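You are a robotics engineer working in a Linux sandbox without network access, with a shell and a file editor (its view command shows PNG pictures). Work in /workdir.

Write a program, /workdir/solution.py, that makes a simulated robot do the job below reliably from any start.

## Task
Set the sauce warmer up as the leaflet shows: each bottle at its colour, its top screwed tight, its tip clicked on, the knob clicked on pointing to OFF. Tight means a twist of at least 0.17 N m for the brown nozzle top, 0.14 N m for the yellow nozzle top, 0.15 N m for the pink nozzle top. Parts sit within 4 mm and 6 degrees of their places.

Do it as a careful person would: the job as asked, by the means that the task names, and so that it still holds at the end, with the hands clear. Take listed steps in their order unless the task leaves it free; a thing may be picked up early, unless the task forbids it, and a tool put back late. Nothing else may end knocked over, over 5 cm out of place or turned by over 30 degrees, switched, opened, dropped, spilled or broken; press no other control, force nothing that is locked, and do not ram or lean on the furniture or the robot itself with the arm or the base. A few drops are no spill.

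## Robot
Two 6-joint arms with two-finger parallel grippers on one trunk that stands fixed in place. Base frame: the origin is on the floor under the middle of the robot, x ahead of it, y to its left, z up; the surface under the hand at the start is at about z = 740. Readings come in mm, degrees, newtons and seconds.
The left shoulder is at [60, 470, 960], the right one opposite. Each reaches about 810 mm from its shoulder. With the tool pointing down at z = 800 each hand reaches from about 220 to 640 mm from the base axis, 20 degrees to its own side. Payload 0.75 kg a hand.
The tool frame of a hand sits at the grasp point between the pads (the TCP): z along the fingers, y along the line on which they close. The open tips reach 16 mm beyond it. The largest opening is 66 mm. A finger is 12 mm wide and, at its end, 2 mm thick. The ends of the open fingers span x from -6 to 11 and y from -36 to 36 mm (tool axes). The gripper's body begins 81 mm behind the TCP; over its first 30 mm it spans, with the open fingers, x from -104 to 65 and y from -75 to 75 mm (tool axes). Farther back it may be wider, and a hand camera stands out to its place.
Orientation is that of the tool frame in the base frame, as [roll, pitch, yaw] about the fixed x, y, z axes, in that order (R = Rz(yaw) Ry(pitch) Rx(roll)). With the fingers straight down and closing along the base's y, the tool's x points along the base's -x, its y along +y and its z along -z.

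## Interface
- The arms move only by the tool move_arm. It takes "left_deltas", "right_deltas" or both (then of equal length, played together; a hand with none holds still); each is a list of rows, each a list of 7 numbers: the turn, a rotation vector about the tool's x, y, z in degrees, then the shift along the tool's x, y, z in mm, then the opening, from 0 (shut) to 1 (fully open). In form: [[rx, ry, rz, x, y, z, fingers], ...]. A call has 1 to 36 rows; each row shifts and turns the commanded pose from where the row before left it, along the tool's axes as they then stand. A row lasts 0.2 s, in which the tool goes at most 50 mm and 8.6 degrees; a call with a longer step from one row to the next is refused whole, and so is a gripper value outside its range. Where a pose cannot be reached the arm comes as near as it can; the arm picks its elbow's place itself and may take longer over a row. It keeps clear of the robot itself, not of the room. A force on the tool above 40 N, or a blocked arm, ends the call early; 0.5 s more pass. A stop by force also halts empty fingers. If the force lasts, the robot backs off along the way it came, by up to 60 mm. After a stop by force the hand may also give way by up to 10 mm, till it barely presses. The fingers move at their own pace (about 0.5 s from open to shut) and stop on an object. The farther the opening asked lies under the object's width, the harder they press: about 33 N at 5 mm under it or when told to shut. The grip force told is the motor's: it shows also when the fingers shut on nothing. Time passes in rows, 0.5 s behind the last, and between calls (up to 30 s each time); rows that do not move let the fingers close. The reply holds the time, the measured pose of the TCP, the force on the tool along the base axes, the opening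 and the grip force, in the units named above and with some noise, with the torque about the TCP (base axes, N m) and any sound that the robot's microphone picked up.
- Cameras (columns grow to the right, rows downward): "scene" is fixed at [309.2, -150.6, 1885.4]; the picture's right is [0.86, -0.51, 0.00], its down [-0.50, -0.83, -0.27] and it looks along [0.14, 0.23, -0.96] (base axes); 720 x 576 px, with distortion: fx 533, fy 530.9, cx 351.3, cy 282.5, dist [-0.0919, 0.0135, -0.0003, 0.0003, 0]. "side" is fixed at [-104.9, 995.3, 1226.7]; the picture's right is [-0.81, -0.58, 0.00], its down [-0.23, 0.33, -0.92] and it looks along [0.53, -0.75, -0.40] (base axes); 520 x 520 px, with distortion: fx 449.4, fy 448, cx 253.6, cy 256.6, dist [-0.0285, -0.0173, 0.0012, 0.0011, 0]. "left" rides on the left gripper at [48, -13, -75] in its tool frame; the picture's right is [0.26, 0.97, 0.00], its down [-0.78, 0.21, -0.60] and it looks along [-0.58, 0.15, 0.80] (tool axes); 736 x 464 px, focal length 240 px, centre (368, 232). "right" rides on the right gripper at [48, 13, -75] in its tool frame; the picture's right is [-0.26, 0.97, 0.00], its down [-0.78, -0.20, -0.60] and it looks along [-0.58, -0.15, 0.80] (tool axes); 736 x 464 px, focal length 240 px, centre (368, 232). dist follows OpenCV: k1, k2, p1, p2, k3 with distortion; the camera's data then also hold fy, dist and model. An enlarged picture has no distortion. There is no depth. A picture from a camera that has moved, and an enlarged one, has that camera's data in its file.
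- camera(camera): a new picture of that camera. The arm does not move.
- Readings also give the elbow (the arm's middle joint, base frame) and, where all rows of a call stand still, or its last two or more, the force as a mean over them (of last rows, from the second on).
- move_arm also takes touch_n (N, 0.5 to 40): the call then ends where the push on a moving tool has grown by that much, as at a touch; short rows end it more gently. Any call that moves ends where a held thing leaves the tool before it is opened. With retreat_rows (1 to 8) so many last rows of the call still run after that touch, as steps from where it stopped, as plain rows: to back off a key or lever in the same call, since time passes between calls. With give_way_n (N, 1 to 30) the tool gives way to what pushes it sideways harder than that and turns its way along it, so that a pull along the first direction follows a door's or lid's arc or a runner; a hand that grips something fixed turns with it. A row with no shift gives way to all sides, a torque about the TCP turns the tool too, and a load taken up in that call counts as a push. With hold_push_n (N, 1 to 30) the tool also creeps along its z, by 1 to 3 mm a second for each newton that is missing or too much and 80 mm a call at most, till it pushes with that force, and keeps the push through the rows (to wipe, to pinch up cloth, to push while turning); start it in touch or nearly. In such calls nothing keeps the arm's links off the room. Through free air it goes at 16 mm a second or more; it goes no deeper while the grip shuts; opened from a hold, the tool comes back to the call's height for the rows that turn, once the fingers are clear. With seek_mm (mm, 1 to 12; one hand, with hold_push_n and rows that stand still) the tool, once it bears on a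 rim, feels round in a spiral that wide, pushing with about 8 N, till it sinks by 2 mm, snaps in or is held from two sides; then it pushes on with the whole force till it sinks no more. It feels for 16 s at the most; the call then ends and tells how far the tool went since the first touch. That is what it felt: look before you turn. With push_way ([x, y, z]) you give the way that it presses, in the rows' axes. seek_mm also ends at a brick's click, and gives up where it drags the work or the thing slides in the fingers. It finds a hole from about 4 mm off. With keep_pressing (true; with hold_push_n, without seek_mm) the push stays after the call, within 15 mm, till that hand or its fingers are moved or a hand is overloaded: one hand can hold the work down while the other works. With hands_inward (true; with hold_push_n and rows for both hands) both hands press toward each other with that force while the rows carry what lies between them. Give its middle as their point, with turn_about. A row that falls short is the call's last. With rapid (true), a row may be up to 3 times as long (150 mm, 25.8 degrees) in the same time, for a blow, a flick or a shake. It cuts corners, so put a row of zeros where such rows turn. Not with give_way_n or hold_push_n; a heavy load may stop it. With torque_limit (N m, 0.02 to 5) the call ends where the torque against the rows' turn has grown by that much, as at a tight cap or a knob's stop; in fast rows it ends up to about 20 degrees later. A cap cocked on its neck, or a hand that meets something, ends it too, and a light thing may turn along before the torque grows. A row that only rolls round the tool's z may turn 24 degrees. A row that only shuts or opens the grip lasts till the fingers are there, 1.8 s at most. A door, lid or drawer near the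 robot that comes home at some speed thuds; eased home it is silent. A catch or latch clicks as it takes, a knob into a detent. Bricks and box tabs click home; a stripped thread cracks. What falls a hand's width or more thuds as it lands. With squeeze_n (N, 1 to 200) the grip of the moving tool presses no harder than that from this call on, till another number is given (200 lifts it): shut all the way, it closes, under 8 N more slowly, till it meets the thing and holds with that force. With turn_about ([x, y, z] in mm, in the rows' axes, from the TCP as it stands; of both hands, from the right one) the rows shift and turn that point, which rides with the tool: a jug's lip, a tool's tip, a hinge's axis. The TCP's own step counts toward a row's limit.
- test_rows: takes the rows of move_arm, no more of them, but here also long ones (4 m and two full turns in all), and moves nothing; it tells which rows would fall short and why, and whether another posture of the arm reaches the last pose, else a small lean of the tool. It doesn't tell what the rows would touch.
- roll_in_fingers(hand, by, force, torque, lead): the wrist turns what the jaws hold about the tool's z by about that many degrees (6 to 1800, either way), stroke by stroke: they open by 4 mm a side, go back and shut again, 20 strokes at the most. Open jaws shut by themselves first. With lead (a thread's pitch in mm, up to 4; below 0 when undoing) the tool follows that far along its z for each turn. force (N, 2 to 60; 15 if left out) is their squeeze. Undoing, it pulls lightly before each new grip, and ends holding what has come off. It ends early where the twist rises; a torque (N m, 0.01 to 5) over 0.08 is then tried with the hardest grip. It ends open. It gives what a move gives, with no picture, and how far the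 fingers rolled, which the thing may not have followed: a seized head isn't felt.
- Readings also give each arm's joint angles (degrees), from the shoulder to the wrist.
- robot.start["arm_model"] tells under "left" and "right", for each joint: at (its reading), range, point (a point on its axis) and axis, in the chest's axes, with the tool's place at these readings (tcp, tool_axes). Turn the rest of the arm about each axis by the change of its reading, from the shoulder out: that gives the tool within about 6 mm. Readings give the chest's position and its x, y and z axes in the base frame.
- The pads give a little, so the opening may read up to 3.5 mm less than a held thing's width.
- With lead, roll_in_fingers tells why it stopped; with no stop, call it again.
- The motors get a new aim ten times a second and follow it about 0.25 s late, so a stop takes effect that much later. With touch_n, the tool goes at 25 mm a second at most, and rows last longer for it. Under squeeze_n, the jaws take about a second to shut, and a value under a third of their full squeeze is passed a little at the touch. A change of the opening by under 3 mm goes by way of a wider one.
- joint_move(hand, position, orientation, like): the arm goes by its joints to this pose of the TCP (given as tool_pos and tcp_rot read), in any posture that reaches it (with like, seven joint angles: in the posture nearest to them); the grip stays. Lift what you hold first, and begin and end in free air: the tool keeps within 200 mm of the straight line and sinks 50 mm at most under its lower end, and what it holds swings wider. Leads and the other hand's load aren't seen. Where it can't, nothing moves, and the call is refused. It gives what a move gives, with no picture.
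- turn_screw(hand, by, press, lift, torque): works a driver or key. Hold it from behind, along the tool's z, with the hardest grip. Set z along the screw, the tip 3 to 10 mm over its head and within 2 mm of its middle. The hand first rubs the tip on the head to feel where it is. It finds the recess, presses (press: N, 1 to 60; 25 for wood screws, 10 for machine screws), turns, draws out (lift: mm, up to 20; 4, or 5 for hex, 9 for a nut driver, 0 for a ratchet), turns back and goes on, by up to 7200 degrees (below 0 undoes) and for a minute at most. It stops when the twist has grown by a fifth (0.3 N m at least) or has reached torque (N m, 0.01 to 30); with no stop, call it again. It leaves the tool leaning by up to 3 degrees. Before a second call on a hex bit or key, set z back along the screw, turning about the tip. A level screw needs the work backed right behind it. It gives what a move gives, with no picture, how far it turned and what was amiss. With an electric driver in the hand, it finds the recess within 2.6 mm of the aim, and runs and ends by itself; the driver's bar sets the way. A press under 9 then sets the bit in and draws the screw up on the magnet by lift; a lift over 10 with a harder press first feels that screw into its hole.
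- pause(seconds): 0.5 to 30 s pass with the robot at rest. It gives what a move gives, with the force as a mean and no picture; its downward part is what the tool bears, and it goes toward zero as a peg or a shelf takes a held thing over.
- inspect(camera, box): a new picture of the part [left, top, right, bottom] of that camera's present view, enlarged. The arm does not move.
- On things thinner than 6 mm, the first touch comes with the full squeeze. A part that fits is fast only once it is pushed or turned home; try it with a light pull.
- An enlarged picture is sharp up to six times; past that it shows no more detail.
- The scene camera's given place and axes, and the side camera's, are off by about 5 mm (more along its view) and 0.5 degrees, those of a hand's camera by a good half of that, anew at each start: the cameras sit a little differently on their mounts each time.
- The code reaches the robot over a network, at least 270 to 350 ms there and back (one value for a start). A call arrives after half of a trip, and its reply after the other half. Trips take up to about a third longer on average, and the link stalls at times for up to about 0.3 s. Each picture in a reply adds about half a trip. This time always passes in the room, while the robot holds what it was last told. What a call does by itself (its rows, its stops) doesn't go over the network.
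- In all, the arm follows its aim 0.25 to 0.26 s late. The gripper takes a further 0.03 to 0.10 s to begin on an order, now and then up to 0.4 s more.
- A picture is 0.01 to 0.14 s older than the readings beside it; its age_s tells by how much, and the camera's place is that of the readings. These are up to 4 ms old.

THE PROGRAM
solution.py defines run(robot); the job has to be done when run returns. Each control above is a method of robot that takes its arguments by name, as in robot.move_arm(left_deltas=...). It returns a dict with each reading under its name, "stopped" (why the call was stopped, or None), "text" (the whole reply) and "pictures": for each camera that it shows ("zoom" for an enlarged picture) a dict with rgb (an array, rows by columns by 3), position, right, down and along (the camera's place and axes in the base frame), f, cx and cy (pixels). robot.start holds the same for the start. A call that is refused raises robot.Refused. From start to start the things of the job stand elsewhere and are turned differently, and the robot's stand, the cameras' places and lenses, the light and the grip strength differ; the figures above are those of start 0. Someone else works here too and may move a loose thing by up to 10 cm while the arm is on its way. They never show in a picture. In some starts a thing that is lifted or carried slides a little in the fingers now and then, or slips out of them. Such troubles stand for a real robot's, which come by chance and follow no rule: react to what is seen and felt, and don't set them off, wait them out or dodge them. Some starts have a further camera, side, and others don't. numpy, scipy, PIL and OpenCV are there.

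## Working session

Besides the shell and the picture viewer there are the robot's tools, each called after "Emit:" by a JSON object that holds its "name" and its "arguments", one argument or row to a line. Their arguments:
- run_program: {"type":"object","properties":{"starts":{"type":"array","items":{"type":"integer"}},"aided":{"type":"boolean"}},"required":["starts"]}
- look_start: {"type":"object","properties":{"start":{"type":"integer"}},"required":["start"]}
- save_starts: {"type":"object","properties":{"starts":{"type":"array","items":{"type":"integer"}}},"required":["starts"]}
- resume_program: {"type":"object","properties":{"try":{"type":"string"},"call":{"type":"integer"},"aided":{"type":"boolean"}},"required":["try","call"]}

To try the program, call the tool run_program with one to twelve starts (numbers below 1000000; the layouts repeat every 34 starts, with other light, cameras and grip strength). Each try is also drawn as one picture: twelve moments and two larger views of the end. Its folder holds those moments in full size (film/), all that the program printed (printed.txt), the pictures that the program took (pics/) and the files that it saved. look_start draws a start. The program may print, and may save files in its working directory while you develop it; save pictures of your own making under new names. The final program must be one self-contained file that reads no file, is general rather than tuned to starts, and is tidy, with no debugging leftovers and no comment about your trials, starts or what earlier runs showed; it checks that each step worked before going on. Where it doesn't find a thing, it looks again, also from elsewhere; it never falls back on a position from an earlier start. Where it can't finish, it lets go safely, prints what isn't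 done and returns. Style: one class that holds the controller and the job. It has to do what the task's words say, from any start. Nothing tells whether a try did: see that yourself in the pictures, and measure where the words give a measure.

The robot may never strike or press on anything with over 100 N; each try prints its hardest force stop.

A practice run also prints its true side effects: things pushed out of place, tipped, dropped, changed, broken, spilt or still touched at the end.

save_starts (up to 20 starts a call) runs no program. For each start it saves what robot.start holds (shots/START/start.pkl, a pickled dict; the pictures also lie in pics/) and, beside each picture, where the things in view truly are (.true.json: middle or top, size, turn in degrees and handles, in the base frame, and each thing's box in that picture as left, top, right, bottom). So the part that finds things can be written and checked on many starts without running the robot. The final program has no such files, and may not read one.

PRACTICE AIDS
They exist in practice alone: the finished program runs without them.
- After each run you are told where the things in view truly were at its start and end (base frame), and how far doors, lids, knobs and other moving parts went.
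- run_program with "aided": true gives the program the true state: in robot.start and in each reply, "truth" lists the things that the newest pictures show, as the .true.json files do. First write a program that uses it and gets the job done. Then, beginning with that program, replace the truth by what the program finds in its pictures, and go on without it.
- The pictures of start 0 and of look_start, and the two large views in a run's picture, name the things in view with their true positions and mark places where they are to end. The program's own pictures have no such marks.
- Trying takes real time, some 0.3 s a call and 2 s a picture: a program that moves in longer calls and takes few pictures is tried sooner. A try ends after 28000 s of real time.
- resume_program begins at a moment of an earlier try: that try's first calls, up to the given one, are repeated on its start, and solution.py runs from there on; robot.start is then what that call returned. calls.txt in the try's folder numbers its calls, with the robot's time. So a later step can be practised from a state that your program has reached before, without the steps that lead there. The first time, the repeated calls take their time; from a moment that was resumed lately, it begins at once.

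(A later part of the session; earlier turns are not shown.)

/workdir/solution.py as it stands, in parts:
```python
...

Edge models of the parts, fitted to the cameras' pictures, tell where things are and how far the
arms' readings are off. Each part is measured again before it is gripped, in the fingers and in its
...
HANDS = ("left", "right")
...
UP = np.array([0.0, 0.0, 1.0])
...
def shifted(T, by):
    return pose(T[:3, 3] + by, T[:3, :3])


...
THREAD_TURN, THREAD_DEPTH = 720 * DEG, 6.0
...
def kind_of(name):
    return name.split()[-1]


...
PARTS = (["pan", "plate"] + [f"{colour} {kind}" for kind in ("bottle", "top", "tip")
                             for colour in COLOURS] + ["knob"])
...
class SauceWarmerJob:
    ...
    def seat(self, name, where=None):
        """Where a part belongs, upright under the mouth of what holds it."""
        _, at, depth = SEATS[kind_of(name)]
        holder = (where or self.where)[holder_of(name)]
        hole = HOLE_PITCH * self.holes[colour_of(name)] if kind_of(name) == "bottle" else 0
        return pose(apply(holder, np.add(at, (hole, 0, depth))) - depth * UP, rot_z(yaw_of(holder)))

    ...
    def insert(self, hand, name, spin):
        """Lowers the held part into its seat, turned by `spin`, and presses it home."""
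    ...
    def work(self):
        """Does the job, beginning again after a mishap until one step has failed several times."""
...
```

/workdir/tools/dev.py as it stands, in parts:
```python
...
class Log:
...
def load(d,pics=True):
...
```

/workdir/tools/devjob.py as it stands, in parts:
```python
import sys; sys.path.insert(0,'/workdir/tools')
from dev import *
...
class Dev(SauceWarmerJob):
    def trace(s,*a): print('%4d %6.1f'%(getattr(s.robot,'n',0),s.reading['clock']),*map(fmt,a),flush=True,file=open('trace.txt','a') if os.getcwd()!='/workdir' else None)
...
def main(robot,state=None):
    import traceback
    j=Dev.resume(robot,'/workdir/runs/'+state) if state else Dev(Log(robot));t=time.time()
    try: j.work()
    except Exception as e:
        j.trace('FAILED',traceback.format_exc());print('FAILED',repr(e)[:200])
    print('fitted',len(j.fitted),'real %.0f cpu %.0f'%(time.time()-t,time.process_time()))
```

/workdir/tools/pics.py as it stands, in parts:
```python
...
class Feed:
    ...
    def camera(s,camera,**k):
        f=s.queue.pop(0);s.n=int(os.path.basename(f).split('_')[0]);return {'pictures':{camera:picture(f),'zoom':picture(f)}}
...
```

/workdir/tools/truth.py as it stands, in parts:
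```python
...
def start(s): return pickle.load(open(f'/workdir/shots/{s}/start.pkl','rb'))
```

```bash
cd /workdir; cat src/c_parts.py
```

```text
from b_shape import *  #DEV


# ----------------------------------------------------------------------------------------------
# The parts, each in its own frame with the origin under its middle. The housing's x runs toward
# the knob and its y toward OFF; the knob's y is its pointer.
# ----------------------------------------------------------------------------------------------
TABLE = 740.0
COLOURS = ("brown", "yellow", "pink")
TIGHT = {"brown": 0.17, "yellow": 0.14, "pink": 0.15}
WELL = np.array([-32.3, 5.9, 20.0])
SHAFT = np.array([119.1, 6.0, 87.0])
HOLE_PITCH = 71.0
RELIEF_CORNER = np.float32([0, -800])
NO_POINTS = np.zeros((0, 3))


def described(body, core=NO_POINTS, ring=NO_POINTS, period=None):
    """Adds points that show the part's colour (core), points beside it that don't (ring), and
    the turn after which it looks the same again (None: it is round)."""
    body.core, body.ring, body.period = core, ring, period
    return body


def housing_shape():
    x, y, _ = WELL
    edges = [rim(rectangle(311.6, 131.4, (36, 18)), 83.7),
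             rim(rectangle(226.2, 95.2, (28, 14), x, y), 83.7, below=180),
             rim(rectangle(311.6, 131.4, (16, 8)), 20, above=0),
             rim(circle(7.1, 16, *SHAFT[:2]), 87), posts(311.6, 131.4, 20, 83.7, 7)]
    edges += [rim(rectangle(69, 14.4, (5, 2), -35 + 71.4 * k, -53), 83.7, below=90)
              for k in (-1, 0, 1)]
    walls = [grid((-156, 156), (-66, y - 48), (0, 83.7)), grid((-156, 156), (y + 48, 66), (0, 83.7)),
             grid((-156, x - 113), (-66, 66), (0, 83.7)), grid((x + 113, 156), (-66, 66), (0, 83.7))]
    floor = grid((-156, 156), (-66, 66), (0, WELL[2] - 1))
    core = np.vstack([grid((92, 120, 147), (-52, -38, 52), (83.7,)),
                      grid((-130, -80, -30, 20), (60,), (83.7,))])
    return described(shape(edges, walls + [floor]), core, period=2 * math.pi)


def pan_shape():
    edges = [rim(rectangle(222.8, 92.8, (30, 12), corner=10), 83, below=-89),
             rim(rectangle(223.5, 93, (12, 5), corner=10), 0, above=0, below=-90),
             rim(rectangle(220.4, 89.8, (16, 6), corner=10), 1.2, above=180, below=90)]
    walls = [grid((-111.4, 111.4), (45 * s, 46.4 * s), (0, 83)) for s in (-1, 1)]
    walls += [grid((110 * s, 111.4 * s), (-46.4, 46.4), (0, 83)) for s in (-1, 1)]
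    return described(shape(edges, walls + [grid((-111, 111), (-46, 46), (0, 1.2))]), period=math.pi)


def plate_shape():
    edges = [rim(rectangle(232, 98, (24, 10)), 12.2)]
    edges += [rim(circle(27.1, 24, k * HOLE_PITCH), 12.2, below=180) for k in (-1, 0, 1)]
    solids = [grid((-116, 116), (-49, 49), (8.5, 12.2))]
    for x in (-113.3, 113.3):
        edges += [rim(rectangle(4.6, 31.4, (1, 6), x, corner=1), 32), posts(4.6, 31.4, 12, 32, 3, x)]
        solids.append(grid((x - 2.3, x + 2.3), (-15.7, 15.7), (12, 32)))
    core = grid((-104, -36, 36, 104), (-36, 36), (12.2,))
    ring = np.vstack([grid((-71, 0, 71), (0,), (12.2,)), grid((-60, 60), (-68, 68), (12.2,))])
    return described(shape(edges, solids), core, ring, math.pi)


def leaflet_shape():
    sheet = pose([0, -96, 4.5], rot([60.1 * DEG, 0, 0]))
    edges = [rim(rectangle(421, 300, (30, 20), 0, 150), 0, below=90),
             rim(rectangle(159, 65, (24, 12), 101, 43), 0, below=90)]
    solid = np.vstack([apply(sheet, grid((-210, 210), (0, 300), (0,))),
                       grid((-210, 210), (-96, 96), (0,))])
    core = apply(sheet, grid((150, 176), (18, 68), (0.5,)))
    return described(shape([moved_edges(sheet, e) for e in edges], [solid]), core,
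                     period=2 * math.pi)


def bottle_shape():
    body = turned([(24.5, 0), (26, 1.8), (26, 123.6), (16, 134.3), (16, 148.6)],
                  [(0, 3), (3, 4)], [0, 24, 64, 0, 40], [rim(circle(15, 40), 148.6, below=180)])
    return described(body, grid((0,), (-17, 0, 17), (25, 70, 112)), grid((0,), (-35, 35), (40, 110)))


def top_shape():
    body = turned([(19.9, 0), (20, 16), (8.9, 16), (4.4, 32), (3.4, 32), (3.4, 42)],
                  [(0, 1), (2, 3), (4, 5)], [32, 48, 16, 0, 0, 12], [rim(circle(16.5, 32), 0, -90, -90)])
    return described(body, level(circle(13, 8), 12), grid((-8, 8), (-27, 27), (8,)))


def tip_shape():
    body = turned([(6.9, 0), (6.9, 14), (5.1, 18.8)], [(0, 2)], [24, 16, 24],
                  [rim(circle(3.8, 12), 0, -90, -90)])
    return described(body, level(circle(2.5, 4), 11), grid((-3, 3), (-13, 13), (10,)))


def knob_shape():
    body = turned([(16.9, 0), (16.9, 8.5), (15.5, 12)], [(0, 2)], [32, 32, 24],
                  [rim(rectangle(9.9, 26.6, (4, 12), corner=1.5), 23.8), posts(9.9, 26.6, 12, 23.8, 3),
                   rim(rectangle(2.8, 9.3, (2, 8), 0, 7.6, 0), 25.5, below=90)],
                  [grid((-4.95, 4.95), (-13.3, 13.3), (12, 23.8))])
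    return described(body, level(circle(11, 8), 8), level(circle(26, 8), 8), 2 * math.pi)


SHAPES = {"housing": housing_shape(), "leaflet": leaflet_shape(), "pan": pan_shape(),
          "plate": plate_shape(), "bottle": bottle_shape(), "top": top_shape(),
          "tip": tip_shape(), "knob": knob_shape()}


# For each kind: what it sits in, where, and how deep it goes in before it rests.
SEATS = {"pan": ("housing", WELL, 63.7), "plate": ("pan", (0, 0, 74.5), 8.5),
         "bottle": ("plate", (0, 0, -71), 83.2), "top": ("{} bottle", (0, 0, 141.4), 7.2),
         "tip": ("{} top", (0, 0, 32.7), 9.3), "knob": ("housing", SHAFT, 8.4)}
THREAD_TURN, THREAD_DEPTH = 720 * DEG, 6.0

# For each kind: the tilts (degrees) at which it may come to rest on something level.
LYING = {"pan": (0, 90, -90), "plate": (0,), "bottle": (0, 90), "top": (0, 90, 122),
         "tip": (0, 90, 180), "knob": (0, 90, 135)}
ASLANT = {"top": 35, "tip": 12, "knob": 35}                  # tilts from which they fall upright


def kind_of(name):
    return name.split()[-1]


def shape_of(name):
    return SHAPES[kind_of(name)]


def holder_of(name):
    return SEATS[kind_of(name)][0].format(name.split()[0])


def gripped_with(name):
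    """The part, and what the fingers may come close to when they hold it in its place."""
    return (name, holder_of(name)) if kind_of(name) in ("plate", "top") else (name,)


def colour_of(name):
    return {"housing": "red", "leaflet": "red", "plate": "black", "knob": "black",
            "pan": None}.get(name, name.split()[0])


# ----------------------------------------------------------------------------------------------
# The hand, in the tool's frame
# ----------------------------------------------------------------------------------------------
MOUNT = {"left": pose([48, -12.7, -75], rot(np.radians([-31.146, -23.976, 72.432]))),
         "right": pose([48, 12.7, -75], rot(np.radians([-25.673, -33.356, 100.788])))}
PADS = np.array([2.0, 0.0, 13.0])


def fingers_shape(opening):
    edges, solids = [], []
    for s in (-1, 1):
        def at(x, out, z):
            return [x, s * (opening / 2 + out), z]
        inward = [0, -s, 0]
        edges += [line(at(-2.2, 0.6, 16.7), at(8.6, 0.6, 16.7), 10, inward, [0, 0, 1]),
                  line(at(-2.2, 0.6, 16.7), at(-20.4, 5.6, -34.8), 16, inward, [-1, 0, 0]),
                  line(at(8.6, 0.6, 16.7), at(15.4, 7.3, -34.8), 8, inward, [1, 0, 0]),
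                  line(at(7.7, 2.8, 16.7), at(18.2, 25.1, -34.8), 16, [1, 0, 0], [0, s, 0])]
        solids.append(np.array([at(-2.2, 0.6, 16.7), at(8.6, 0.6, 16.7), at(7.7, 2.8, 16.7),
                                at(-28, 10, -60), at(18.5, 11, -60), at(23, 35, -60),
                                at(-25, 33, -60)]))
    return shape(edges, solids)


def hand_balls(opening):
    """Balls (x, y, z, radius) that cover the fingers, the gripper's body and its two cameras."""
    balls = [[x, s * (opening / 2 + out), z, radius] for s in (-1, 1)
             for xs, out, z, radius in (((-1, 3, 7), 1.5, 14, 2), ((-3, 2, 7), 4, 6, 3.5),
                                        ((-5, 1, 7), 7, -4, 5.5), ((-9, 0, 8), 11, -18, 8),
                                        ((-13, -2, 9), 15, -34, 10), ((-19, -4, 11), 20, -52, 13),
                                        ((-14, 10), 20, -72, 15))
             for x in xs]
    return np.vstack([balls, grid((-18, 4, 26), (-61, -40, -20, 0, 20, 40, 61), (-95,), (16,)),
                      grid((54,), (-13, 13), (-82,), (15,)),
                      grid((-50, -82), (-10, 10), (-116,), (24,)),
                      grid((0,), (0,), (-135, -170, -200), (38,))])


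def grips_at(x, y, floor, width, opening, tilts, count, heading=0.0, cost=0.0):
    """Grips that pinch a part at (x, y) with the fingertips down to `floor`, one for each tilt.
    Each may also be taken turned about the part's axis, by any of `count` equal steps."""
    grips = []
    for tilt in tilts:
        R = tool_down(heading * DEG, tilt * DEG)
        lowest = min(R[2] @ (-2.2, 0, 16.7), R[2] @ (8.6, 0, 16.7))
        at = np.r_[(x, y) - R[:2] @ PADS, floor - lowest]
        angles = np.arange(count) * 2 * math.pi / count
        grips.append(SimpleNamespace(poses=[pose(rotation=rot_z(a)) @ pose(at, R) for a in angles],
                                     spins=angles, width=width, opening=opening,
                                     cost=cost + abs(tilt) / 10))
    return grips


BOTH_WAYS = (0, 8, -8, 16, -16, 24, -24, 32)
GRIPS = {"housing": sum((grips_at(x, -53.7, 62, 24, 46, BOTH_WAYS, 1, heading, abs(x - 10) / 15)
                         for x in (10, -20) for heading in (0, 180)), []),
         "pan": sum((grips_at(0, 45.8 * s, 66, 1.4, 30, BOTH_WAYS, 2)
                     + grips_at(110.7 * s, 0, 62, 1.4, 30, (35, -35, 45, -45), 2, 90, 15)
                     for s in (-1, 1)), []),
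         "plate": sum((grips_at(0, 38 * s, 4, 21.8, 42, BOTH_WAYS, 2)
                       + grips_at(35.5 * s, 0, 4, 17.5, 38, BOTH_WAYS, 2, 90) for s in (-1, 1)), []),
         "bottle": grips_at(0, 0, 97, 51.8, 66, (0, 6, 12, 20, 30, 40, 50, 60, 70, 80), 24),
         "top": (grips_at(0, 0, 5, 39.8, 56, (0, 4, 8, 12, 16, 22, 30, 38), 24)
                 + grips_at(0, 0, 4, 39.8, 56, (48, 80, 120), 24, cost=15)),
         "tip": (grips_at(0, 0, 5, 13.8, 30, (0, 5, 10, 16, 22, 27, 32, 38), 24)
                 + grips_at(0, 0, 4, 13.8, 30, (48, 70, 90, 135, 170), 24, cost=15)),
         "knob": (grips_at(0, 0, 14, 9.6, 24, BOTH_WAYS + (-32, 40, -40, 48, -48), 2, 90)
                  + grips_at(0, 0, 2.5, 33.8, 50, (0, 8, 16, 24, 32, 38, 48, 58, 85, 120), 24, cost=3))}
```

```bash
cd /workdir; cat > tools/t6.py <<'EOF'
import sys; sys.path.insert(0,'/workdir/tools')
from devjob import *
import traceback
def run(robot,more=()):
    from pics import Feed
    j=Dev(SimpleNamespace(start=Feed('060_start500').start))
    vars(j).update(pickle.load(open('/tmp/off_060_start500.pkl','rb')))
    j.robot=Log(robot);j.reading=robot.camera(camera='left');j.robot.start={**robot.start,'pictures':Feed('060_start500').start['pictures']}
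    j.reading=robot.pause(seconds=0.5)
    j.aim={h:None for h in HANDS}
    for n in PARTS[:8]+list(more):
        j.where[n]=shifted(j.seat(n),-THREAD_DEPTH*UP*(kind_of(n)=='top'));j.fitted.append(n)
    t=time.time()
    try: j.work()
    except Exception as e:
        j.trace('FAILED',traceback.format_exc());print('FAILED',repr(e)[:200])
    print('fitted',len(j.fitted),'real %.0f cpu %.0f'%(time.time()-t,time.process_time()))
EOF
python3 -c "
import pickle,sys;sys.path.insert(0,'/workdir/tools')
from devjob import *
d=pickle.load(open('/tmp/off_060_start500.pkl','rb'));print(d.keys(),d['holes'],d['jaws'])"
printf "import sys; sys.path.insert(0,'/workdir/tools')\nimport t6\ndef run(robot): t6.run(robot)\n" > solution.py
```

```text
dict_keys(['reading', 'white', 'offsets', 'mounts', 'aim', 'ways', 'extra', 'jaws', 'where', 'held', 'fallen', 'heard', 'table', 'holes', 'missed', 'fitted', 'turned', 'home', 'retrying', 'at']) {'brown': -1, 'yellow': 0, 'pink': 1} {'left': 66.0, 'right': 66.0}
```

Emit:
{"name": "resume_program", "arguments": {
  "try": "060_start500",
  "call": 592,
  "aided": true
}}

```text
start 500: the program ran to its end; ended at 2113 s after 330 calls; force stops 2, the hardest at 49 N; side effects: none; picture: runs/061_start500/film.png
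truly, at the start (base frame, mm): warmer housing middle [416.0, 220.0, 788.0], turned -90.0 degrees; water pan middle [585.0, 565.0, 782.0], turned -47.0 degrees; bottle plate middle [338.0, 517.0, 757.0], turned -54.0 degrees; brown squeeze bottle middle [689.0, -191.0, 814.0], turned -93.0 degrees; yellow squeeze bottle middle [521.0, -1.0, 814.0], turned -61.0 degrees; pink squeeze bottle middle [590.0, -118.0, 814.0], turned -102.0 degrees; brown nozzle top middle [411.0, -46.0, 761.0], turned -147.0 degrees; brown tip cap middle [340.0, -162.0, 749.0], turned 172.0 degrees; yellow nozzle top middle [290.0, -130.0, 761.0], turned 164.0 degrees; yellow tip cap middle [513.0, 88.0, 749.0], turned 35.0 degrees; pink nozzle top middle [512.0, -254.0, 761.0], turned 158.0 degrees; pink tip cap middle [337.0, 19.0, 749.0], turned 139.0 degrees; thermostat knob middle [281.0, -5.0, 753.0], turned 17.0 degrees; leaflet middle [704.0, 161.0, 873.0], turned -90.0 degrees
truly, at the end (base frame, mm): warmer housing middle [416.0, 220.0, 788.0], turned -90.0 degrees; water pan middle [420.0, 253.0, 802.0], turned -90.0 degrees; bottle plate middle [419.0, 255.0, 851.0], turned -90.0 degrees; brown squeeze bottle middle [420.0, 325.0, 838.0], turned 79.0 degrees; yellow squeeze bottle middle [421.0, 254.0, 838.0], turned 47.0 degrees; pink squeeze bottle middle [419.0, 185.0, 839.0], turned 108.0 degrees; brown nozzle top middle [420.0, 325.0, 921.0], turned 38.0 degrees; brown tip cap middle [420.0, 325.0, 942.0], turned -138.0 degrees; yellow nozzle top middle [421.0, 254.0, 921.0], turned -14.0 degrees; yellow tip cap middle [382.0, 642.0, 749.0], turned 49.0 degrees; pink nozzle top middle [420.0, 184.0, 921.0], turned 7.0 degrees; pink tip cap middle [420.0, 184.0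, 942.0], turned 42.0 degrees; thermostat knob middle [281.0, -5.0, 753.0], turned 17.0 degrees
Trouble: no hand can get at the yellow tip or its place.
Trouble: the left arm was stopped in row 5 (left hand): the force on the tool passed its limit at 44 N (the readings are from after the stop); the commanded pose is now the measured one.
Trouble: no hand can get at the yellow tip or its place.
Trouble: no hand can get at the yellow tip or its place.
Trouble: no hand can get at the yellow tip or its place.
Trouble: no hand can get at the yellow tip or its place.
Not done: the yellow tip isn't fitted.
Not done: the knob isn't fitted.
fitted 10 real 768 cpu 251
```

```bash
cd /workdir; grep -v "settle" runs/061_start500/trace.txt | cut -c1-330 | head -150
```

```text
   5 1288.3 measure housing 0.86 0.35 <411.7 220.9 740.2 y-89.6 t0.1> [-0.09 0.40 0.24] 
   5 1288.3 plan brown tip 3.33 right False <1.4 1.4 21.7 y-135.0 t0.0> <373.6 -40.0 740.0 y15.0 t0.0>
   8 1297.5 measure brown tip 0.02 1.00 <336.6 -161.2 740.0 y0.0 t0.0> [-0.40 0.17 0.00] 
  15 1310.4       TRUE brown tip [341.0, -222.0, 749.0] y168.0 t0
  15 1310.4 search brown tip 0.52 <337.7 -220.7 740.0 y0.0 t0.0>
  15 1310.4 search fallen brown tip 0.60 <336.0 -214.9 748.0 y141.7 t81.6>
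  17 1321.5 measure brown tip 0.19 1.00 <336.3 -214.8 747.5 y148.0 t83.3> [0.26 0.08 -0.49] 
  17 1321.5 measure brown tip 0.80 1.00 <339.4 -221.5 738.2 y0.0 t0.2> [0.9 2.3 -1.8] 
  17 1321.5 measure brown tip 0.26 1.00 <329.2 -223.5 747.2 y179.4 t88.4> [0.13 0.37 0.36] 
  17 1321.5 measure brown tip 0.20 1.00 <330.0 -228.5 746.9 y27.4 t88.5> [-0.28 0.05 0.04] 
  17 1321.5 measure brown tip 0.40 1.00 <333.8 -232.1 747.0 y-120.2 t89.9> [0.05 -0.07 0.16] 
  17 1321.5 measure brown tip 0.33 1.00 <337.3 -232.7 745.3 y92.6 t90.0> [-1.2 0.6 -1.5] 
  17 1321.5 measure brown tip 0.28 1.00 <343.6 -231.0 745.8 y120.8 t89.0> [0.47 0.99 -1.06] 
  17 1321.5 measure brown tip 0.46 1.00 <347.8 -226.5 743.7 y149.3 t85.0> [1.2 2.0 -3.2] 
  17 1321.5 measure brown tip 0.25 1.00 <347.4 -224.2 745.6 y-178.7 t87.9> [-0.45 -0.38 -1.27] 
  17 1321.5 measure brown tip 0.21 1.00 <346.3 -220.9 747.0 y28.7 t88.9> [-0.2 -1.8 0.2] 
  17 1321.5 measure brown tip 0.46 1.00 <342.8 -215.6 746.4 y-120.2 t89.8> [-0.35 0.16 -0.47] 
  17 1321.5 measure brown tip 0.19 1.00 <340.3 -215.7 748.9 y89.4 t89.0> [1.9 -1.2 2.0] 
  17 1321.5 measure brown tip 0.28 1.00 <336.7 -212.4 746.7 y120.6 t86.5> [3.0 3.3 -0.1] 
  17 1321.5 measure brown tip 0.41 1.00 <331.8 -217.1 747.3 y149.3 t84.6> [1.5 2.1 0.5] 
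  17 1321.5 measure brown tip 0.41 1.00 <338.2 -220.7 756.2 y180.0 t0.1> [-0.2 3.1 -2.6] 
  19 1332.2 measure brown tip 0.23 1.00 <334.6 -214.9 747.4 y135.8 t80.1> [-1.42 -0.04 -0.56] 
  19 1332.2 measure brown tip 0.76 1.00 <339.0 -220.4 739.0 y0.0 t0.3> [0.6 3.4 -1.0] 
  19 1332.2 measure brown tip 0.19 1.00 <329.6 -223.0 747.3 y179.8 t89.7> [0.58 0.81 0.43] 
  19 1332.2 measure brown tip 0.42 1.00 <329.7 -226.4 748.7 y31.8 t86.2> [-0.6 2.1 1.9] 
  19 1332.2 measure brown tip 0.36 1.00 <334.3 -229.7 748.2 y57.6 t88.9> [0.6 2.3 1.4] 
  19 1332.2 measure brown tip 0.24 1.00 <337.2 -234.1 745.3 y91.6 t88.8> [-1.3 -0.8 -1.5] 
  19 1332.2 measure brown tip 0.26 1.00 <342.7 -233.2 745.8 y-59.0 t89.0> [-0.43 -1.24 -1.01] 
  19 1332.2 measure brown tip 0.26 1.00 <346.8 -229.1 747.5 y-29.7 t88.6> [0.26 -0.50 0.69] 
  19 1332.2 measure brown tip 0.30 1.00 <348.8 -223.3 747.2 y-179.6 t86.8> [0.98 0.52 0.31] 
  19 1332.2 measure brown tip 0.48 1.00 <345.7 -215.7 746.2 y-147.3 t82.6> [-0.9 3.5 -0.6] 
  19 1332.2 measure brown tip 0.32 1.00 <343.6 -215.2 748.0 y-119.0 t88.8> [0.41 0.48 1.15] 
  19 1332.2 measure brown tip 0.23 1.00 <336.4 -214.6 745.4 y-89.1 t89.3> [-2.1 -0.2 -1.4] 
  19 1332.2 measure brown tip 0.25 1.00 <332.7 -217.5 746.2 y-57.6 t87.2> [-1.0 -1.8 -0.6] 
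  19 1332.2 measure brown tip 0.24 1.00 <331.1 -219.6 746.6 y-30.6 t88.2> [0.76 -0.45 -0.26] 
  19 1332.2 measure brown tip 0.34 1.00 <337.3 -221.6 757.8 y180.0 t0.0> [-1.1 2.2 -1.0] 
  21 1342.8 measure brown tip 0.41 1.00 <336.9 -215.0 748.0 y135.8 t80.0> [0.92 -0.15 0.01] 
  21 1342.8 measure brown tip 0.78 1.00 <338.1 -220.2 739.4 y-0.0 t0.1> [-0.3 3.6 -0.6] 
  21 1342.8 measure brown tip 0.43 1.00 <327.0 -226.1 746.5 y-175.4 t88.7> [-2.1 -2.2 -0.4] 
  21 1342.8 measure brown tip 0.41 1.00 <333.0 -226.1 746.9 y25.8 t88.3> [2.7 2.4 0.0] 
  21 1342.8 measure brown tip 0.20 1.00 <336.9 -233.0 745.7 y58.2 t89.9> [3.2 -1.0 -1.1] 
  21 1342.8 measure brown tip 0.42 1.00 <340.2 -231.6 749.8 y95.3 t87.5> [1.8 1.7 3.0] 
  21 1342.8 measure brown tip 0.33 1.00 <344.2 -229.5 749.5 y119.4 t88.4> [1.0 2.5 2.7] 
  21 1342.8 measure brown tip 0.28 1.00 <348.3 -224.8 750.2 y-32.7 t85.4> [1.7 3.7 3.4] 
  21 1342.8 measure brown tip 0.46 1.00 <345.5 -223.0 746.1 y-175.3 t88.6> [-2.3 0.8 -0.7] 
  21 1342.8 measure brown tip 0.36 1.00 <350.5 -219.3 747.0 y25.7 t88.7> [3.9 -0.2 0.2] 
  21 1342.8 measure brown tip 0.25 1.00 <347.0 -216.4 746.0 y58.9 t88.2> [3.8 -0.7 -0.8] 
  21 1342.8 measure brown tip 0.36 1.00 <337.0 -212.4 747.1 y-86.6 t82.8> [-1.5 2.1 0.3] 
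  21 1342.8 measure brown tip 0.37 1.00 <334.6 -212.9 747.3 y-63.6 t84.0> [0.8 2.8 0.5] 
  21 1342.8 measure brown tip 0.22 1.00 <328.1 -221.0 745.7 y149.7 t89.0> [-2.2 -1.8 -1.1] 
  21 1342.8 measure brown tip 0.38 1.00 <338.4 -222.1 758.1 y-180.0 t0.1> [-0.0 1.8 -0.7] 
  21 1342.8 examined brown tip <336.0 -214.9 748.0 y141.7 t81.6> [0.28 0.78 0.29 0.34 0.32 0.33 0.29 0.33 0.34 0.35 0.34 0.26 0.30 0.29 0.38] 0.80 <339.4 -221.5 738.2 y0.0 t0.2> [-0.00 0.00 1.00]
  22 1342.8       TRUE brown tip [341.0, -222.0, 749.0] y168.0 t0
  22 1342.8 plan brown tip 3.34 right False <1.4 1.4 21.7 y-135.0 t0.0> <373.6 -40.0 740.0 y15.0 t0.0>
  24 1354.5 measure brown tip 0.75 1.00 <338.6 -220.9 738.7 y0.0 t0.1> [-0.73 0.62 0.55] 
  27 1360.7 shut 12.30 29.90 [0.16 -0.70 0.15]
  29 1362.8 held brown tip 0.85 0.59 [0.27 -0.30 -0.81] [0.17 0.15 0.00] 12.30
  31 1366.7 held brown tip 0.85 0.59 [0.07 -0.02 -0.09] [0.26 0.01 0.00] 12.30
  33 1371.2 set down [-0.21 1.35 -0.93]
  38 1377.3 measure brown tip 0.75 1.00 <374.6 -37.4 739.0 y14.9 t0.3> [1.16 1.28 -0.07] 
  39 1379.7 plan brown tip 2.70 left True <-0.1 0.3 22.9 y105.0 t10.0> <417.1 323.8 931.6 y45.3 t0.0>
  42 1390.7 measure brown tip 0.85 1.00 <375.4 -38.1 739.3 y15.0 t0.1> [1.9 0.5 -0.7] 
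  45 1396.9 shut 12.30 30.20 [0.93 -0.59 -1.24]
  47 1399.0 held brown tip 0.85 0.59 [-1.33 0.05 0.20] [0.17 0.08 -0.00] 12.30
  49 1405.4 held brown tip 0.78 0.59 [-0.05 0.08 0.05] [0.05 0.08 -0.00] 12.30
  50 1405.4 measure brown top 0.77 1.00 <415.8 322.0 899.0 y-89.7 t0.1> [-1.3 -1.8 0.1] 
  53 1411.8 held brown tip 0.82 0.59 [-0.01 -0.02 0.06] [0.00 0.12 0.00] 12.30
  53 1411.8 sunk 5.5 off [0.6 1.2] <416.0 323.2 957.2 y150.5 t9.2> F [-2.2 0.9 2.9] Mz 0.006 op 12.30 29.80
  54 1414.1 click 3 [0.2 1.4 0.7] <415.7 323.3 954.1 y150.5 t8.9> F [3.1 -2.7 9.8] Mz -0.087 op 12.30 29.80
  55 1415.7    NOTE heard: snap
  55 1415.7 click 8 [ 0.1  1.1 -0.6] <415.7 323.0 952.8 y150.5 t8.7> F [-2.3 1.3 12.9] Mz -0.056 op 12.30 30.30
  60 1421.8 measure brown tip 0.76 1.00 <416.5 322.6 930.8 y45.5 t1.4> [0.58 -0.41 -0.23] 
  63 1426.1 measure brown tip 0.80 1.00 <416.5 322.6 931.3 y-89.7 t0.1> [0.69 0.66 -0.39] 
  63 1426.1 seated brown tip [0.70 0.64 -0.39] -0.38 -0.00
  63 1426.1 SAVED brown tip
  63 1426.1 plan pink tip 2.89 left True <1.0 1.7 21.7 y-120.0 t0.0> <418.0 181.8 931.6 y-104.7 t0.0>
  65 1432.3 measure pink tip 0.82 1.00 <335.2 19.0 740.1 y0.0 t0.1> [0.89 0.32 0.08] 
  68 1438.5 shut 12.30 29.80 [0.77 -0.68 0.26]
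  70 1440.6 held pink tip 0.89 0.62 [0.10 0.05 0.29] [0.08 0.28 -0.00] 12.30
  72 1446.0 held pink tip 0.83 0.62 [-0.07 0.01 0.15] [0.02 0.11 -0.00] 12.30
  73 1446.0 measure pink top 0.67 0.92 <416.6 178.2 899.0 y-89.7 t0.1> [-1.3 -3.6 0.1] 
  78 1455.8 held pink tip 0.78 0.62 [-0.03 0.02 0.07] [-0.05 0.03 0.00] 12.30
  78 1455.8 sunk 5.4 off [-0.8 -0.1] <417.4 176.6 957.8 y135.2 t0.7> F [-5.9 5.1 0.3] Mz -0.001 op 12.30 29.30
  79 1458.0 click 3 [-0.3 -0.   0.6] <418.0 176.6 954.7 y135.2 t1.0> F [-0.9 1.2 6.7] Mz -0.008 op 12.30 30.10
  80 1459.7    NOTE heard: snap
  80 1459.7 click 8 [-1.4  0.4 -0.6] <417.0 176.9 953.5 y135.2 t1.4> F [-6.0 4.8 12.7] Mz -0.008 op 12.30 30.70
  85 1465.6 measure pink tip 0.63 1.00 <416.4 178.7 931.3 y-104.8 t1.7> [1.06 0.05 0.20] 
  88 1470.0 measure pink tip 0.69 1.00 <416.4 178.2 931.5 y-89.7 t0.2> [-0.27 -0.08 -0.17] 
  88 1470.0 seated pink tip [-0.23 -0.07 -0.17] -0.15 0.00
  88 1470.0 SAVED pink tip
  88 1470.0 plan yellow tip 59.33 left True <2.0 0.0 21.7 y180.0 t0.0> <417.5 252.8 931.6 y-44.7 t0.0>
  90 1475.0 measure yellow tip 0.02 1.00 <508.4 89.7 739.9 y-0.0 t0.0> [-0.61 0.37 -0.07] 
  97 1489.0       TRUE yellow tip [382.0, 642.0, 749.0] y49.0 t0
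  97 1489.0 search yellow tip 0.20 <481.7 178.0 740.0 y0.0 t0.0>
  97 1489.0 search fallen yellow tip 0.41 <388.7 169.5 940.6 y95.3 t39.9>
  99 1500.9 measure yellow tip 0.18 1.00 <390.3 168.4 942.2 y94.3 t38.5> [1.6 -1.1 1.6] 
  99 1500.9 measure yellow tip 0.17 0.77 <393.7 173.2 897.5 y-0.0 t0.1> [-0.54 1.10 -0.31] 
  99 1500.9 measure yellow tip 0.25 0.93 <384.6 171.9 919.6 y179.4 t87.4> [-0.18 -0.15 0.55] 
  99 1500.9 measure yellow tip 0.22 0.90 <384.7 164.7 917.9 y30.7 t88.0> [-1.4 -2.7 2.3] 
  99 1500.9 measure yellow tip 0.15 0.93 <391.4 162.3 919.2 y-121.5 t89.5> [1.8 -1.6 1.1] 
  99 1500.9 measure yellow tip 0.54 0.36 <400.9 160.6 901.2 y89.4 t88.9> [6.7 -2.0 0.3] OTHER COLOUR
  99 1500.9 measure yellow tip 0.18 0.66 <401.7 163.8 898.7 y120.2 t88.5> [2.8 -0.1 -0.5] OTHER COLOUR
  99 1500.9 measure yellow tip 0.17 1.00 <401.4 166.5 920.4 y150.8 t89.8> [-0.91 -0.88 1.22] 
  99 1500.9 measure yellow tip 0.42 1.00 <408.0 168.6 922.1 y175.5 t89.7> [4.3 -3.4 0.7] 
  99 1500.9 measure yellow tip 0.19 1.00 <401.8 176.8 921.7 y-148.9 t88.8> [-0.58 0.08 -0.16] 
  99 1500.9 measure yellow tip 0.13 0.96 <400.7 179.3 920.8 y-119.7 t88.9> [1.7 -0.9 0.3] 
  99 1500.9 measure yellow tip 0.61 0.32 <401.2 180.8 902.7 y90.4 t88.6> [7.0 -0.6 -0.6] OTHER COLOUR
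  99 1500.9 measure yellow tip 0.16 0.60 <392.5 178.8 897.5 y120.1 t88.9> [3.0 -1.4 1.0] OTHER COLOUR
  99 1500.9 measure yellow tip 0.17 0.90 <384.4 176.8 914.3 y-29.0 t88.3> [-1.6 0.1 -0.0] 
  99 1500.9 measure yellow tip 0.25 0.41 <399.6 172.1 911.0 y-180.0 t0.1> [5.4 0.1 -0.8] OTHER COLOUR
 101 1512.0 measure yellow tip 0.26 1.00 <390.0 168.1 941.8 y95.5 t37.4> [1.26 -1.38 1.15] OTHER COLOUR
 101 1512.0 measure yellow tip 0.26 0.95 <393.3 173.0 896.7 y-0.0 t0.1> [-0.87 0.90 -1.06] OTHER COLOUR
 101 1512.0 measure yellow tip 0.30 1.00 <387.2 170.2 922.6 y-179.8 t86.6> [2.3 -1.9 3.6] OTHER COLOUR
 101 1512.0 measure yellow tip 0.20 0.96 <386.8 168.1 915.3 y30.3 t87.9> [0.69 0.77 -0.41] OTHER COLOUR
 101 1512.0 measure yellow tip 0.23 1.00 <388.5 169.1 915.5 y-120.8 t89.4> [-1.0 5.2 -2.6] OTHER COLOUR
 101 1512.0 measure yellow tip 0.30 0.59 <398.7 160.5 905.1 y-89.7 t89.2> [4.5 -2.2 4.2] OTHER COLOUR
 101 1512.0 measure yellow tip 0.19 0.80 <398.8 163.8 899.3 y119.1 t89.1> [-0.08 -0.10 0.15] OTHER COLOUR
 101 1512.0 measure yellow tip 0.24 1.00 <401.6 169.9 917.0 y-28.3 t89.5> [-0.8 2.5 -2.2] OTHER COLOUR
 101 1512.0 measure yellow tip 0.23 1.00 <402.6 172.9 920.2 y-179.9 t88.6> [-0.98 0.84 -1.15] OTHER COLOUR
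 101 1512.0 measure yellow tip 0.25 1.00 <402.4 176.4 922.4 y29.6 t88.8> [0.08 -0.36 0.59] 
 101 1512.0 measure yellow tip 0.18 0.96 <399.3 179.8 920.5 y-121.7 t89.8> [0.41 -0.44 0.06] 
 101 1512.0 measure yellow tip 0.16 0.67 <396.0 181.9 904.0 y-90.2 t89.2> [1.8 0.5 0.8] OTHER COLOUR
 101 1512.0 measure yellow tip 0.22 0.84 <390.0 179.7 897.4 y-57.7 t88.5> [0.52 -0.45 0.97] OTHER COLOUR
 101 1512.0 measure yellow tip 0.24 0.91 <385.0 178.1 913.0 y150.6 t89.3> [-1.06 1.35 -1.34] OTHER COLOUR
 101 1512.0 measure yellow tip 0.23 0.91 <393.4 172.9 911.6 y180.0 t0.1> [-0.79 0.86 -0.22] OTHER COLOUR
 103 1522.9 measure yellow tip 0.19 1.00 <387.3 170.9 940.1 y95.0 t40.2> [-1.47 1.36 -0.48] OTHER COLOUR
 103 1522.9 measure yellow tip 0.26 1.00 <393.3 169.8 897.0 y-0.0 t0.2> [-0.9 -2.3 -0.8] OTHER COLOUR
 103 1522.9 measure yellow tip 0.24 1.00 <387.3 170.1 920.5 y-178.8 t89.8> [2.5 -1.9 1.4] OTHER COLOUR
 103 1522.9 measure yellow tip 0.22 1.00 <386.2 168.1 915.8 y28.9 t85.7> [0.13 0.77 0.17] OTHER COLOUR
 103 1522.9 measure yellow tip 0.28 1.00 <390.2 165.3 920.0 y-121.0 t87.7> [0.7 1.4 1.9] OTHER COLOUR
 103 1522.9 measure yellow tip 0.30 0.68 <399.8 162.6 903.9 y88.5 t90.0> [5.6 -0.0 3.0] OTHER COLOUR
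 103 1522.9 measure yellow tip 0.12 0.76 <400.2 163.4 899.6 y119.8 t89.0> [1.34 -0.51 0.49] OTHER COLOUR
 103 1522.9 measure yellow tip 0.21 1.00 <403.2 167.2 919.6 y-31.2 t89.7> [0.82 -0.12 0.39] OTHER COLOUR
 103 1522.9 measure yellow tip 0.25 1.00 <404.5 169.4 921.6 y-0.7 t88.9> [0.9 -2.6 0.2] OTHER COLOUR
 103 1522.9 measure yellow tip 0.20 1.00 <403.9 176.4 922.7 y-149.8 t89.2> [1.6 -0.4 0.9] OTHER COLOUR
 103 1522.9 measure yellow tip 0.29 1.00 <398.2 182.2 920.9 y59.7 t88.8> [-0.7 2.1 0.4] OTHER COLOUR
 103 1522.9 measure yellow tip 0.31 0.71 <400.7 181.5 907.2 y89.0 t87.4> [6.5 0.1 3.9] OTHER COLOUR
 103 1522.9 measure yellow tip 0.17 1.00 <388.1 178.0 895.1 y119.6 t89.1> [-1.4 -2.2 -1.3] OTHER COLOUR
 103 1522.9 measure yellow tip 0.19 1.00 <388.9 177.8 915.8 y-31.4 t88.0> [2.9 1.0 1.5] OTHER COLOUR
 103 1522.9 measure yellow tip 0.28 0.80 <396.2 173.4 912.6 y-180.0 t0.2> [2.0 1.4 0.8] OTHER COLOUR
 103 1522.9 examined yellow tip <388.7 169.5 940.6 y95.3 t39.9> [0.06 0.06 0.08 0.07 0.05 0.00 0.00 0.06 0.14 0.15 0.10 0.00 0.00 0.06 0.00] 0.25 <402.4 176.4 922.4 y29.6 t88.8> [-0.87 -0.49 -0.02]
 104 1522.9       TRUE yellow tip [382.0, 642.0, 749.0] y49.0 t0
 104 1522.9 plan yellow tip 29.39 left True <5.8 10.0 17.8 y60.0 t70.0> <417.5 252.8 931.6 y150.3 t0.0>
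 106 1535.0 measure yellow tip 0.13 1.00 <388.3 172.0 941.0 y95.3 t39.9> [-0.5 2.5 0.4] 
 113 1551.6       TRUE yellow tip [382.0, 642.0, 749.0] y49.0 t0
 113 1551.6 search yellow tip 0.04 <354.9 54.1 740.0 y0.0 t0.0>
 113 1551.6 search fallen yellow tip 0.60 <355.1 268.1 828.3 y122.4 t88.2>
 115 1565.6 measure yellow tip 0.54 1.00 <354.0 266.5 833.5 y118.5 t87.9> [-1.2 -1.6 5.2] 
 115 1565.6 measure yellow tip 0.43 1.00 <356.0 278.0 824.9 y0.0 t0.1> [1.21 0.57 0.71] 
 115 1565.6 measure yellow tip 0.38 1.00 <345.3 278.0 830.7 y-3.1 t89.5> [-0.12 0.56 -0.18] 
```

```bash
cd /workdir; grep -v "settle\|measure yellow tip" runs/061_start500/trace.txt | awk '$1>104' | cut -c1-260 | head -90
```

```text
 113 1551.6       TRUE yellow tip [382.0, 642.0, 749.0] y49.0 t0
 113 1551.6 search yellow tip 0.04 <354.9 54.1 740.0 y0.0 t0.0>
 113 1551.6 search fallen yellow tip 0.60 <355.1 268.1 828.3 y122.4 t88.2>
 119 1588.3 examined yellow tip <355.1 268.1 828.3 y122.4 t88.2> [0.54 0.40 0.42 0.37 0.42 0.55 0.41 0.42 0.43 0.35 0.44 0.52 0.39 0.35 0.37] 0.60 <355.5 268.1 831.6 y-90.7 t86.9> [0.02 1.00 -0.05]
 120 1588.3       TRUE yellow tip [382.0, 642.0, 749.0] y49.0 t0
 120 1588.3 plan yellow tip inf
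 120 1588.3 FAILED fetch:482 < place:260 < assemble:383 < work:419 no hand can get at the yellow tip or its place
 120 1588.3 SAVED failed120
 130 1616.6       TRUE yellow tip [382.0, 642.0, 749.0] y49.0 t0
 130 1616.6 search yellow tip 0.04 <333.7 143.5 740.0 y0.0 t0.0>
 130 1616.6 search fallen yellow tip 0.61 <355.7 267.0 826.6 y-60.6 t78.0>
 136 1654.5 examined yellow tip <355.7 267.0 826.6 y-60.6 t78.0> [0.52 0.38 0.40 0.38 0.44 0.55 0.41 0.39 0.42 0.37 0.42 0.53 0.40 0.36 0.41] 0.56 <355.3 265.8 831.7 y-90.3 t87.7> [0.01 1.00 -0.04]
 137 1654.5       TRUE yellow tip [382.0, 642.0, 749.0] y49.0 t0
 139 1667.4 measure housing 0.86 0.34 <411.7 220.7 740.2 y-89.6 t0.1> [0.00 -0.18 0.00] 
 141 1671.4 measure housing 0.91 0.49 <411.5 220.6 740.5 y-89.6 t0.1> [-0.27 -0.04 0.23] 
 142 1671.4 measure brown top 0.85 0.69 <415.7 322.8 899.1 y-89.6 t0.4> [-1.07 -0.97 -0.44] 
 142 1671.4 lean brown top 0 [-0.82 -1.10 -0.00] [-0.97 -1.02 -0.44]
 143 1671.4       OFFS ppa [-0.90 -0.30] ppl [-1.9 -2.3] bbo [-1.9 -0.3] bto [-1.9 -0.3] t0 z921 ybo [-0.90 -1.30] yto [-0.90 -1.30] pbo [-1.9 -3.3] pto [-1.9 -3.3]
 145 1675.6 measure housing 0.93 0.39 <411.7 220.6 740.4 y-89.7 t0.0> [-0.06 -0.11 0.19] 
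 146 1675.6 measure yellow top 0.81 1.00 <416.3 251.7 898.8 y-89.7 t0.8> [-1.11 -1.16 -0.49] 
 146 1675.6 lean yellow top 0 [-0.54 -1.19 -0.00] [-0.89 -1.17 -0.49]
 147 1675.6       OFFS ppa [-0.90 -0.30] ppl [-1.9 -2.3] bbo [-1.9 -0.3] bto [-1.9 -0.3] ybo [-0.90 -1.30] yto [-0.90 -1.30] t0 z921 pbo [-1.9 -3.3] pto [-1.9 -3.3]
 149 1679.7 measure housing 0.96 0.40 <411.8 220.6 740.5 y-89.6 t0.0> [0.07 -0.05 0.22] 
 150 1679.7 measure pink top 0.76 0.68 <416.2 178.5 899.4 y-89.6 t1.0> [-1.8 -3.4 -0.0] 
 150 1679.7 lean pink top 0 [-1.3 -4.0 -0.0] [-1.6 -3.6 -0.0]
 151 1679.7       OFFS ppa [-0.90 -0.30] ppl [-1.9 -2.3] bbo [-1.9 -0.3] bto [-1.9 -0.3] ybo [-0.90 -1.30] yto [-0.90 -1.30] pbo [-1.9 -3.3] pto [-1.9 -3.3] t0 z921
 151 1679.7 plan yellow tip 107.40 left True <-9.2 9.2 12.6 y-45.0 t90.0> <416.9 251.7 932.0 y60.3 t0.0>
 152 1689.9    NOTE left hand out of reach, approached as far as the arm can: row 29 (row 29: the arm would meet the robot's body; short by 4.0 mm and 3.0 degrees)
 155 1692.8    NOTE left hand out of reach, approached as far as the arm can: row 1 (row 1: the arm would meet the robot's body; short by 45.0 mm and 4.0 degrees)
 162 1706.1       TRUE yellow tip [382.0, 642.0, 749.0] y49.0 t0
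 162 1706.1 search yellow tip 0.03 <365.4 387.9 740.0 y0.0 t0.0>
 162 1706.1 search fallen yellow tip 0.61 <357.1 265.4 829.6 y110.0 t72.4>
 168 1741.7 examined yellow tip <357.1 265.4 829.6 y110.0 t72.4> [0.50 0.41 0.51 0.39 0.44 0.53 0.43 0.39 0.41 0.36 0.42 0.53 0.40 0.36 0.38] 0.58 <355.5 265.5 831.6 y-90.2 t88.5> [0.01 1.00 -0.03]
 169 1741.7       TRUE yellow tip [382.0, 642.0, 749.0] y49.0 t0
 169 1741.7 plan yellow tip 107.53 left True <-9.2 9.2 12.6 y-45.0 t90.0> <416.9 251.7 932.0 y60.3 t0.0>
 183 1778.4    NOTE stopped in row 1 (left hand): the force on the tool passed its limit at 49 N (the readings are from after the stop); the commanded pose is now the measured one
 183 1778.4 shut 20.70 0.10 [4.9 1.5 6.4]
 186 1782.8    NOTE stopped in row 5 (left hand): the force on the tool passed its limit at 44 N (the readings are from after the stop); the commanded pose is now the measured one
 186 1782.8 FAILED glide:175 < release:297 < let_go:322 < grasp:275 < pick:280 < fetch:483 < place:260 < assemble:383 < work:419 the left arm was stopped in row 5 (left hand): the force on the tool passed its limit at 44 N (the readings are from after the stop
 186 1782.8 SAVED failed186
 191 1800.8 measure housing 0.94 0.30 <412.1 220.9 740.3 y-89.6 t0.1> [0.31 0.19 0.06] 
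 193 1804.6 measure housing 0.83 0.48 <412.0 220.7 741.4 y-89.7 t0.5> [-0.03 -0.16 1.07] 
 194 1804.6 measure brown top 0.73 0.67 <420.8 321.0 899.2 y-89.7 t0.5> [3.7 -2.4 -1.4] 
 194 1804.6 lean brown top 0 [4.0 -2.3 -0.0] [3.8 -2.3 -1.4]
 195 1804.6       OFFS ppa [1.10 -0.30] ppl [2.1 -2.3] bbo [3.1 -2.3] bto [3.1 -2.3] t0 z921 ybo [4.1 -2.3] yto [4.1 -2.3] pbo [4.1 -2.3] pto [-5.9 -3.3]
 197 1808.7 measure housing 0.86 0.38 <412.4 221.2 741.6 y-89.6 t0.5> [0.34 0.34 1.34] 
 198 1808.7 measure yellow top 0.81 1.00 <421.4 250.6 899.0 y-89.6 t0.6> [3.9 -2.5 -1.8] 
 198 1808.7 lean yellow top 0 [4.2 -2.7 -0.0] [4.0 -2.6 -1.8]
 199 1808.7       OFFS ppa [1.10 -0.30] ppl [2.1 -2.3] bbo [3.1 -2.3] bto [3.1 -2.3] ybo [4.1 -2.3] yto [4.1 -2.3] t0 z921 pbo [4.1 -2.3] pto [-5.9 -3.3]
 201 1812.7 measure housing 0.89 0.40 <412.1 221.4 741.5 y-89.7 t0.3> [0.05 0.53 1.21] 
 202 1812.7 measure pink top 0.57 0.71 <413.9 178.5 899.8 y-89.7 t0.7> [-4.1 -3.9 -0.8] 
 203 1812.7 measure pink top 0.67 0.83 <415.9 178.5 900.5 y-89.8 t10.8> [8.4 -3.8 0.9] 
 203 1812.7 lean pink top 0 [-10.0 -3.4 -0.0] [-5.2 -3.7 -0.4]
 204 1812.7       OFFS ppa [1.10 -0.30] ppl [2.1 -2.3] bbo [3.1 -2.3] bto [3.1 -2.3] ybo [4.1 -2.3] yto [4.1 -2.3] pbo [4.1 -2.3] pto [-5.9 -3.3] t7 z923
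 204 1812.7 right it 1.61 left <0.0 2.0 21.7 y-90.0 t0.0>
 206 1818.9 measure pink top 0.59 0.70 <415.9 178.6 900.3 y-89.8 t10.6> [0.06 0.08 -0.18] 
 215 1834.2 shut 39.00 30.20 [0.2 -2.0 0.0]
 219 1841.8 righted [-1.  -0.4 -0.2] <419.2 182.0 925.5 y-179.6 t0.3> F [10.0 -9.8 -3.0] Mz -0.070 op 39.00 30.40
 220 1841.8       OFFS ppa [-0.90 0.70] ppl [-1.9 2.7] bbo [-0.9 1.7] bto [-0.9 1.7] ybo [0.1 1.7] yto [0.1 1.7] pbo [-2.9 2.7] pto [-0.90 0.70] t2 z926
 225 1848.3 measure pink top 0.54 0.75 <416.6 184.2 899.9 y-89.6 t0.4> [-0.4 2.3 -4.0] 
 228 1854.4 measure housing 0.96 0.40 <411.9 220.6 740.5 y-89.6 t0.1> [-0.13 -0.25 0.17] 
 229 1854.4 measure pink top 0.78 0.69 <416.7 184.3 899.4 y-89.6 t1.3> [-1.4 2.4 -0.1] 
 229 1854.4 lean pink top 1 [-0.6 1.8 -0.0] [-1.1 2.2 -0.1]
 230 1854.4       OFFS ppa [-0.90 0.70] ppl [-1.9 2.7] bbo [-0.9 1.7] bto [-0.9 1.7] ybo [0.1 1.7] yto [0.1 1.7] pbo [-1.9 3.7] pto [-0.9 2.7] t1 z921
 230 1854.4 plan yellow tip inf
 230 1854.4 FAILED fetch:482 < place:260 < assemble:383 < work:419 no hand can get at the yellow tip or its place
 230 1854.4 SAVED failed230
 240 1874.4       TRUE yellow tip [382.0, 642.0, 749.0] y49.0 t0
 240 1874.4 search yellow tip 0.05 <338.5 356.5 740.0 y0.0 t0.0>
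 240 1874.4 search fallen yellow tip 0.61 <358.6 268.0 827.2 y-104.3 t75.0>
 246 1907.8 examined yellow tip <358.6 268.0 827.2 y-104.3 t75.0> [0.51 0.39 0.43 0.38 0.39 0.54 0.39 0.38 0.43 0.35 0.39 0.51 0.40 0.34 0.38] 0.57 <356.5 267.4 830.0 y-90.8 t86.3> [0.03 1.00 -0.06]
 247 1907.8       TRUE yellow tip [382.0, 642.0, 749.0] y49.0 t0
 249 1919.7 measure housing 0.85 0.34 <411.9 220.9 740.3 y-89.6 t0.1> [-0.19 0.05 0.02] 
 251 1923.4 measure housing 0.87 0.48 <411.5 220.6 740.7 y-89.6 t0.2> [-0.33 -0.30 0.33] 
 252 1923.4 measure brown top 0.75 0.81 <416.9 325.5 899.0 y-89.6 t0.3> [-0.0 1.8 -0.7] 
 252 1923.4 lean brown top 0 [0.1 1.5 -0.0] [0.0 1.7 -0.7]
 253 1923.4       OFFS ppa [-0.90 0.70] ppl [-1.9 2.7] bbo [-0.9 1.7] bto [-0.9 1.7] t0 z921 ybo [0.1 1.7] yto [0.1 1.7] pbo [-1.9 3.7] pto [-0.9 2.7]
 255 1927.6 measure housing 0.92 0.38 <411.7 220.5 740.3 y-89.7 t0.0> [-0.12 -0.45 -0.04] 
 256 1927.6 measure yellow top 0.81 1.00 <417.3 254.5 898.8 y-89.7 t0.8> [-0.2 1.7 -0.4] 
 256 1927.6 lean yellow top 0 [0.3 1.6 -0.0] [-0.0 1.7 -0.4]
 257 1927.6       OFFS ppa [-0.90 0.70] ppl [-1.9 2.7] bbo [-0.9 1.7] bto [-0.9 1.7] ybo [0.1 1.7] yto [0.1 1.7] t0 z921 pbo [-1.9 3.7] pto [-0.9 2.7]
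 259 1932.0 measure housing 0.96 0.40 <411.8 220.9 740.5 y-89.6 t0.1> [-0.11 0.02 0.17] 
 260 1932.0 measure pink top 0.77 0.69 <416.5 184.5 899.3 y-89.6 t1.2> [-1.5 2.3 -0.2] 
 260 1932.0 lean pink top 0 [-0.7 2.1 -0.0] [-1.2 2.3 -0.2]
 261 1932.0       OFFS ppa [-0.90 0.70] ppl [-1.9 2.7] bbo [-0.9 1.7] bto [-0.9 1.7] ybo [0.1 1.7] yto [0.1 1.7] pbo [-1.9 3.7] pto [-0.9 2.7] t1 z921
 261 1932.0 plan yellow tip inf
 261 1932.0 FAILED fetch:482 < place:260 < assemble:383 < work:419 no hand can get at the yellow tip or its place
 261 1932.0 SAVED failed261
 271 1952.5       TRUE yellow tip [382.0, 642.0, 749.0] y49.0 t0
 271 1952.5 search yellow tip 0.05 <334.8 142.8 740.0 y0.0 t0.0>
```

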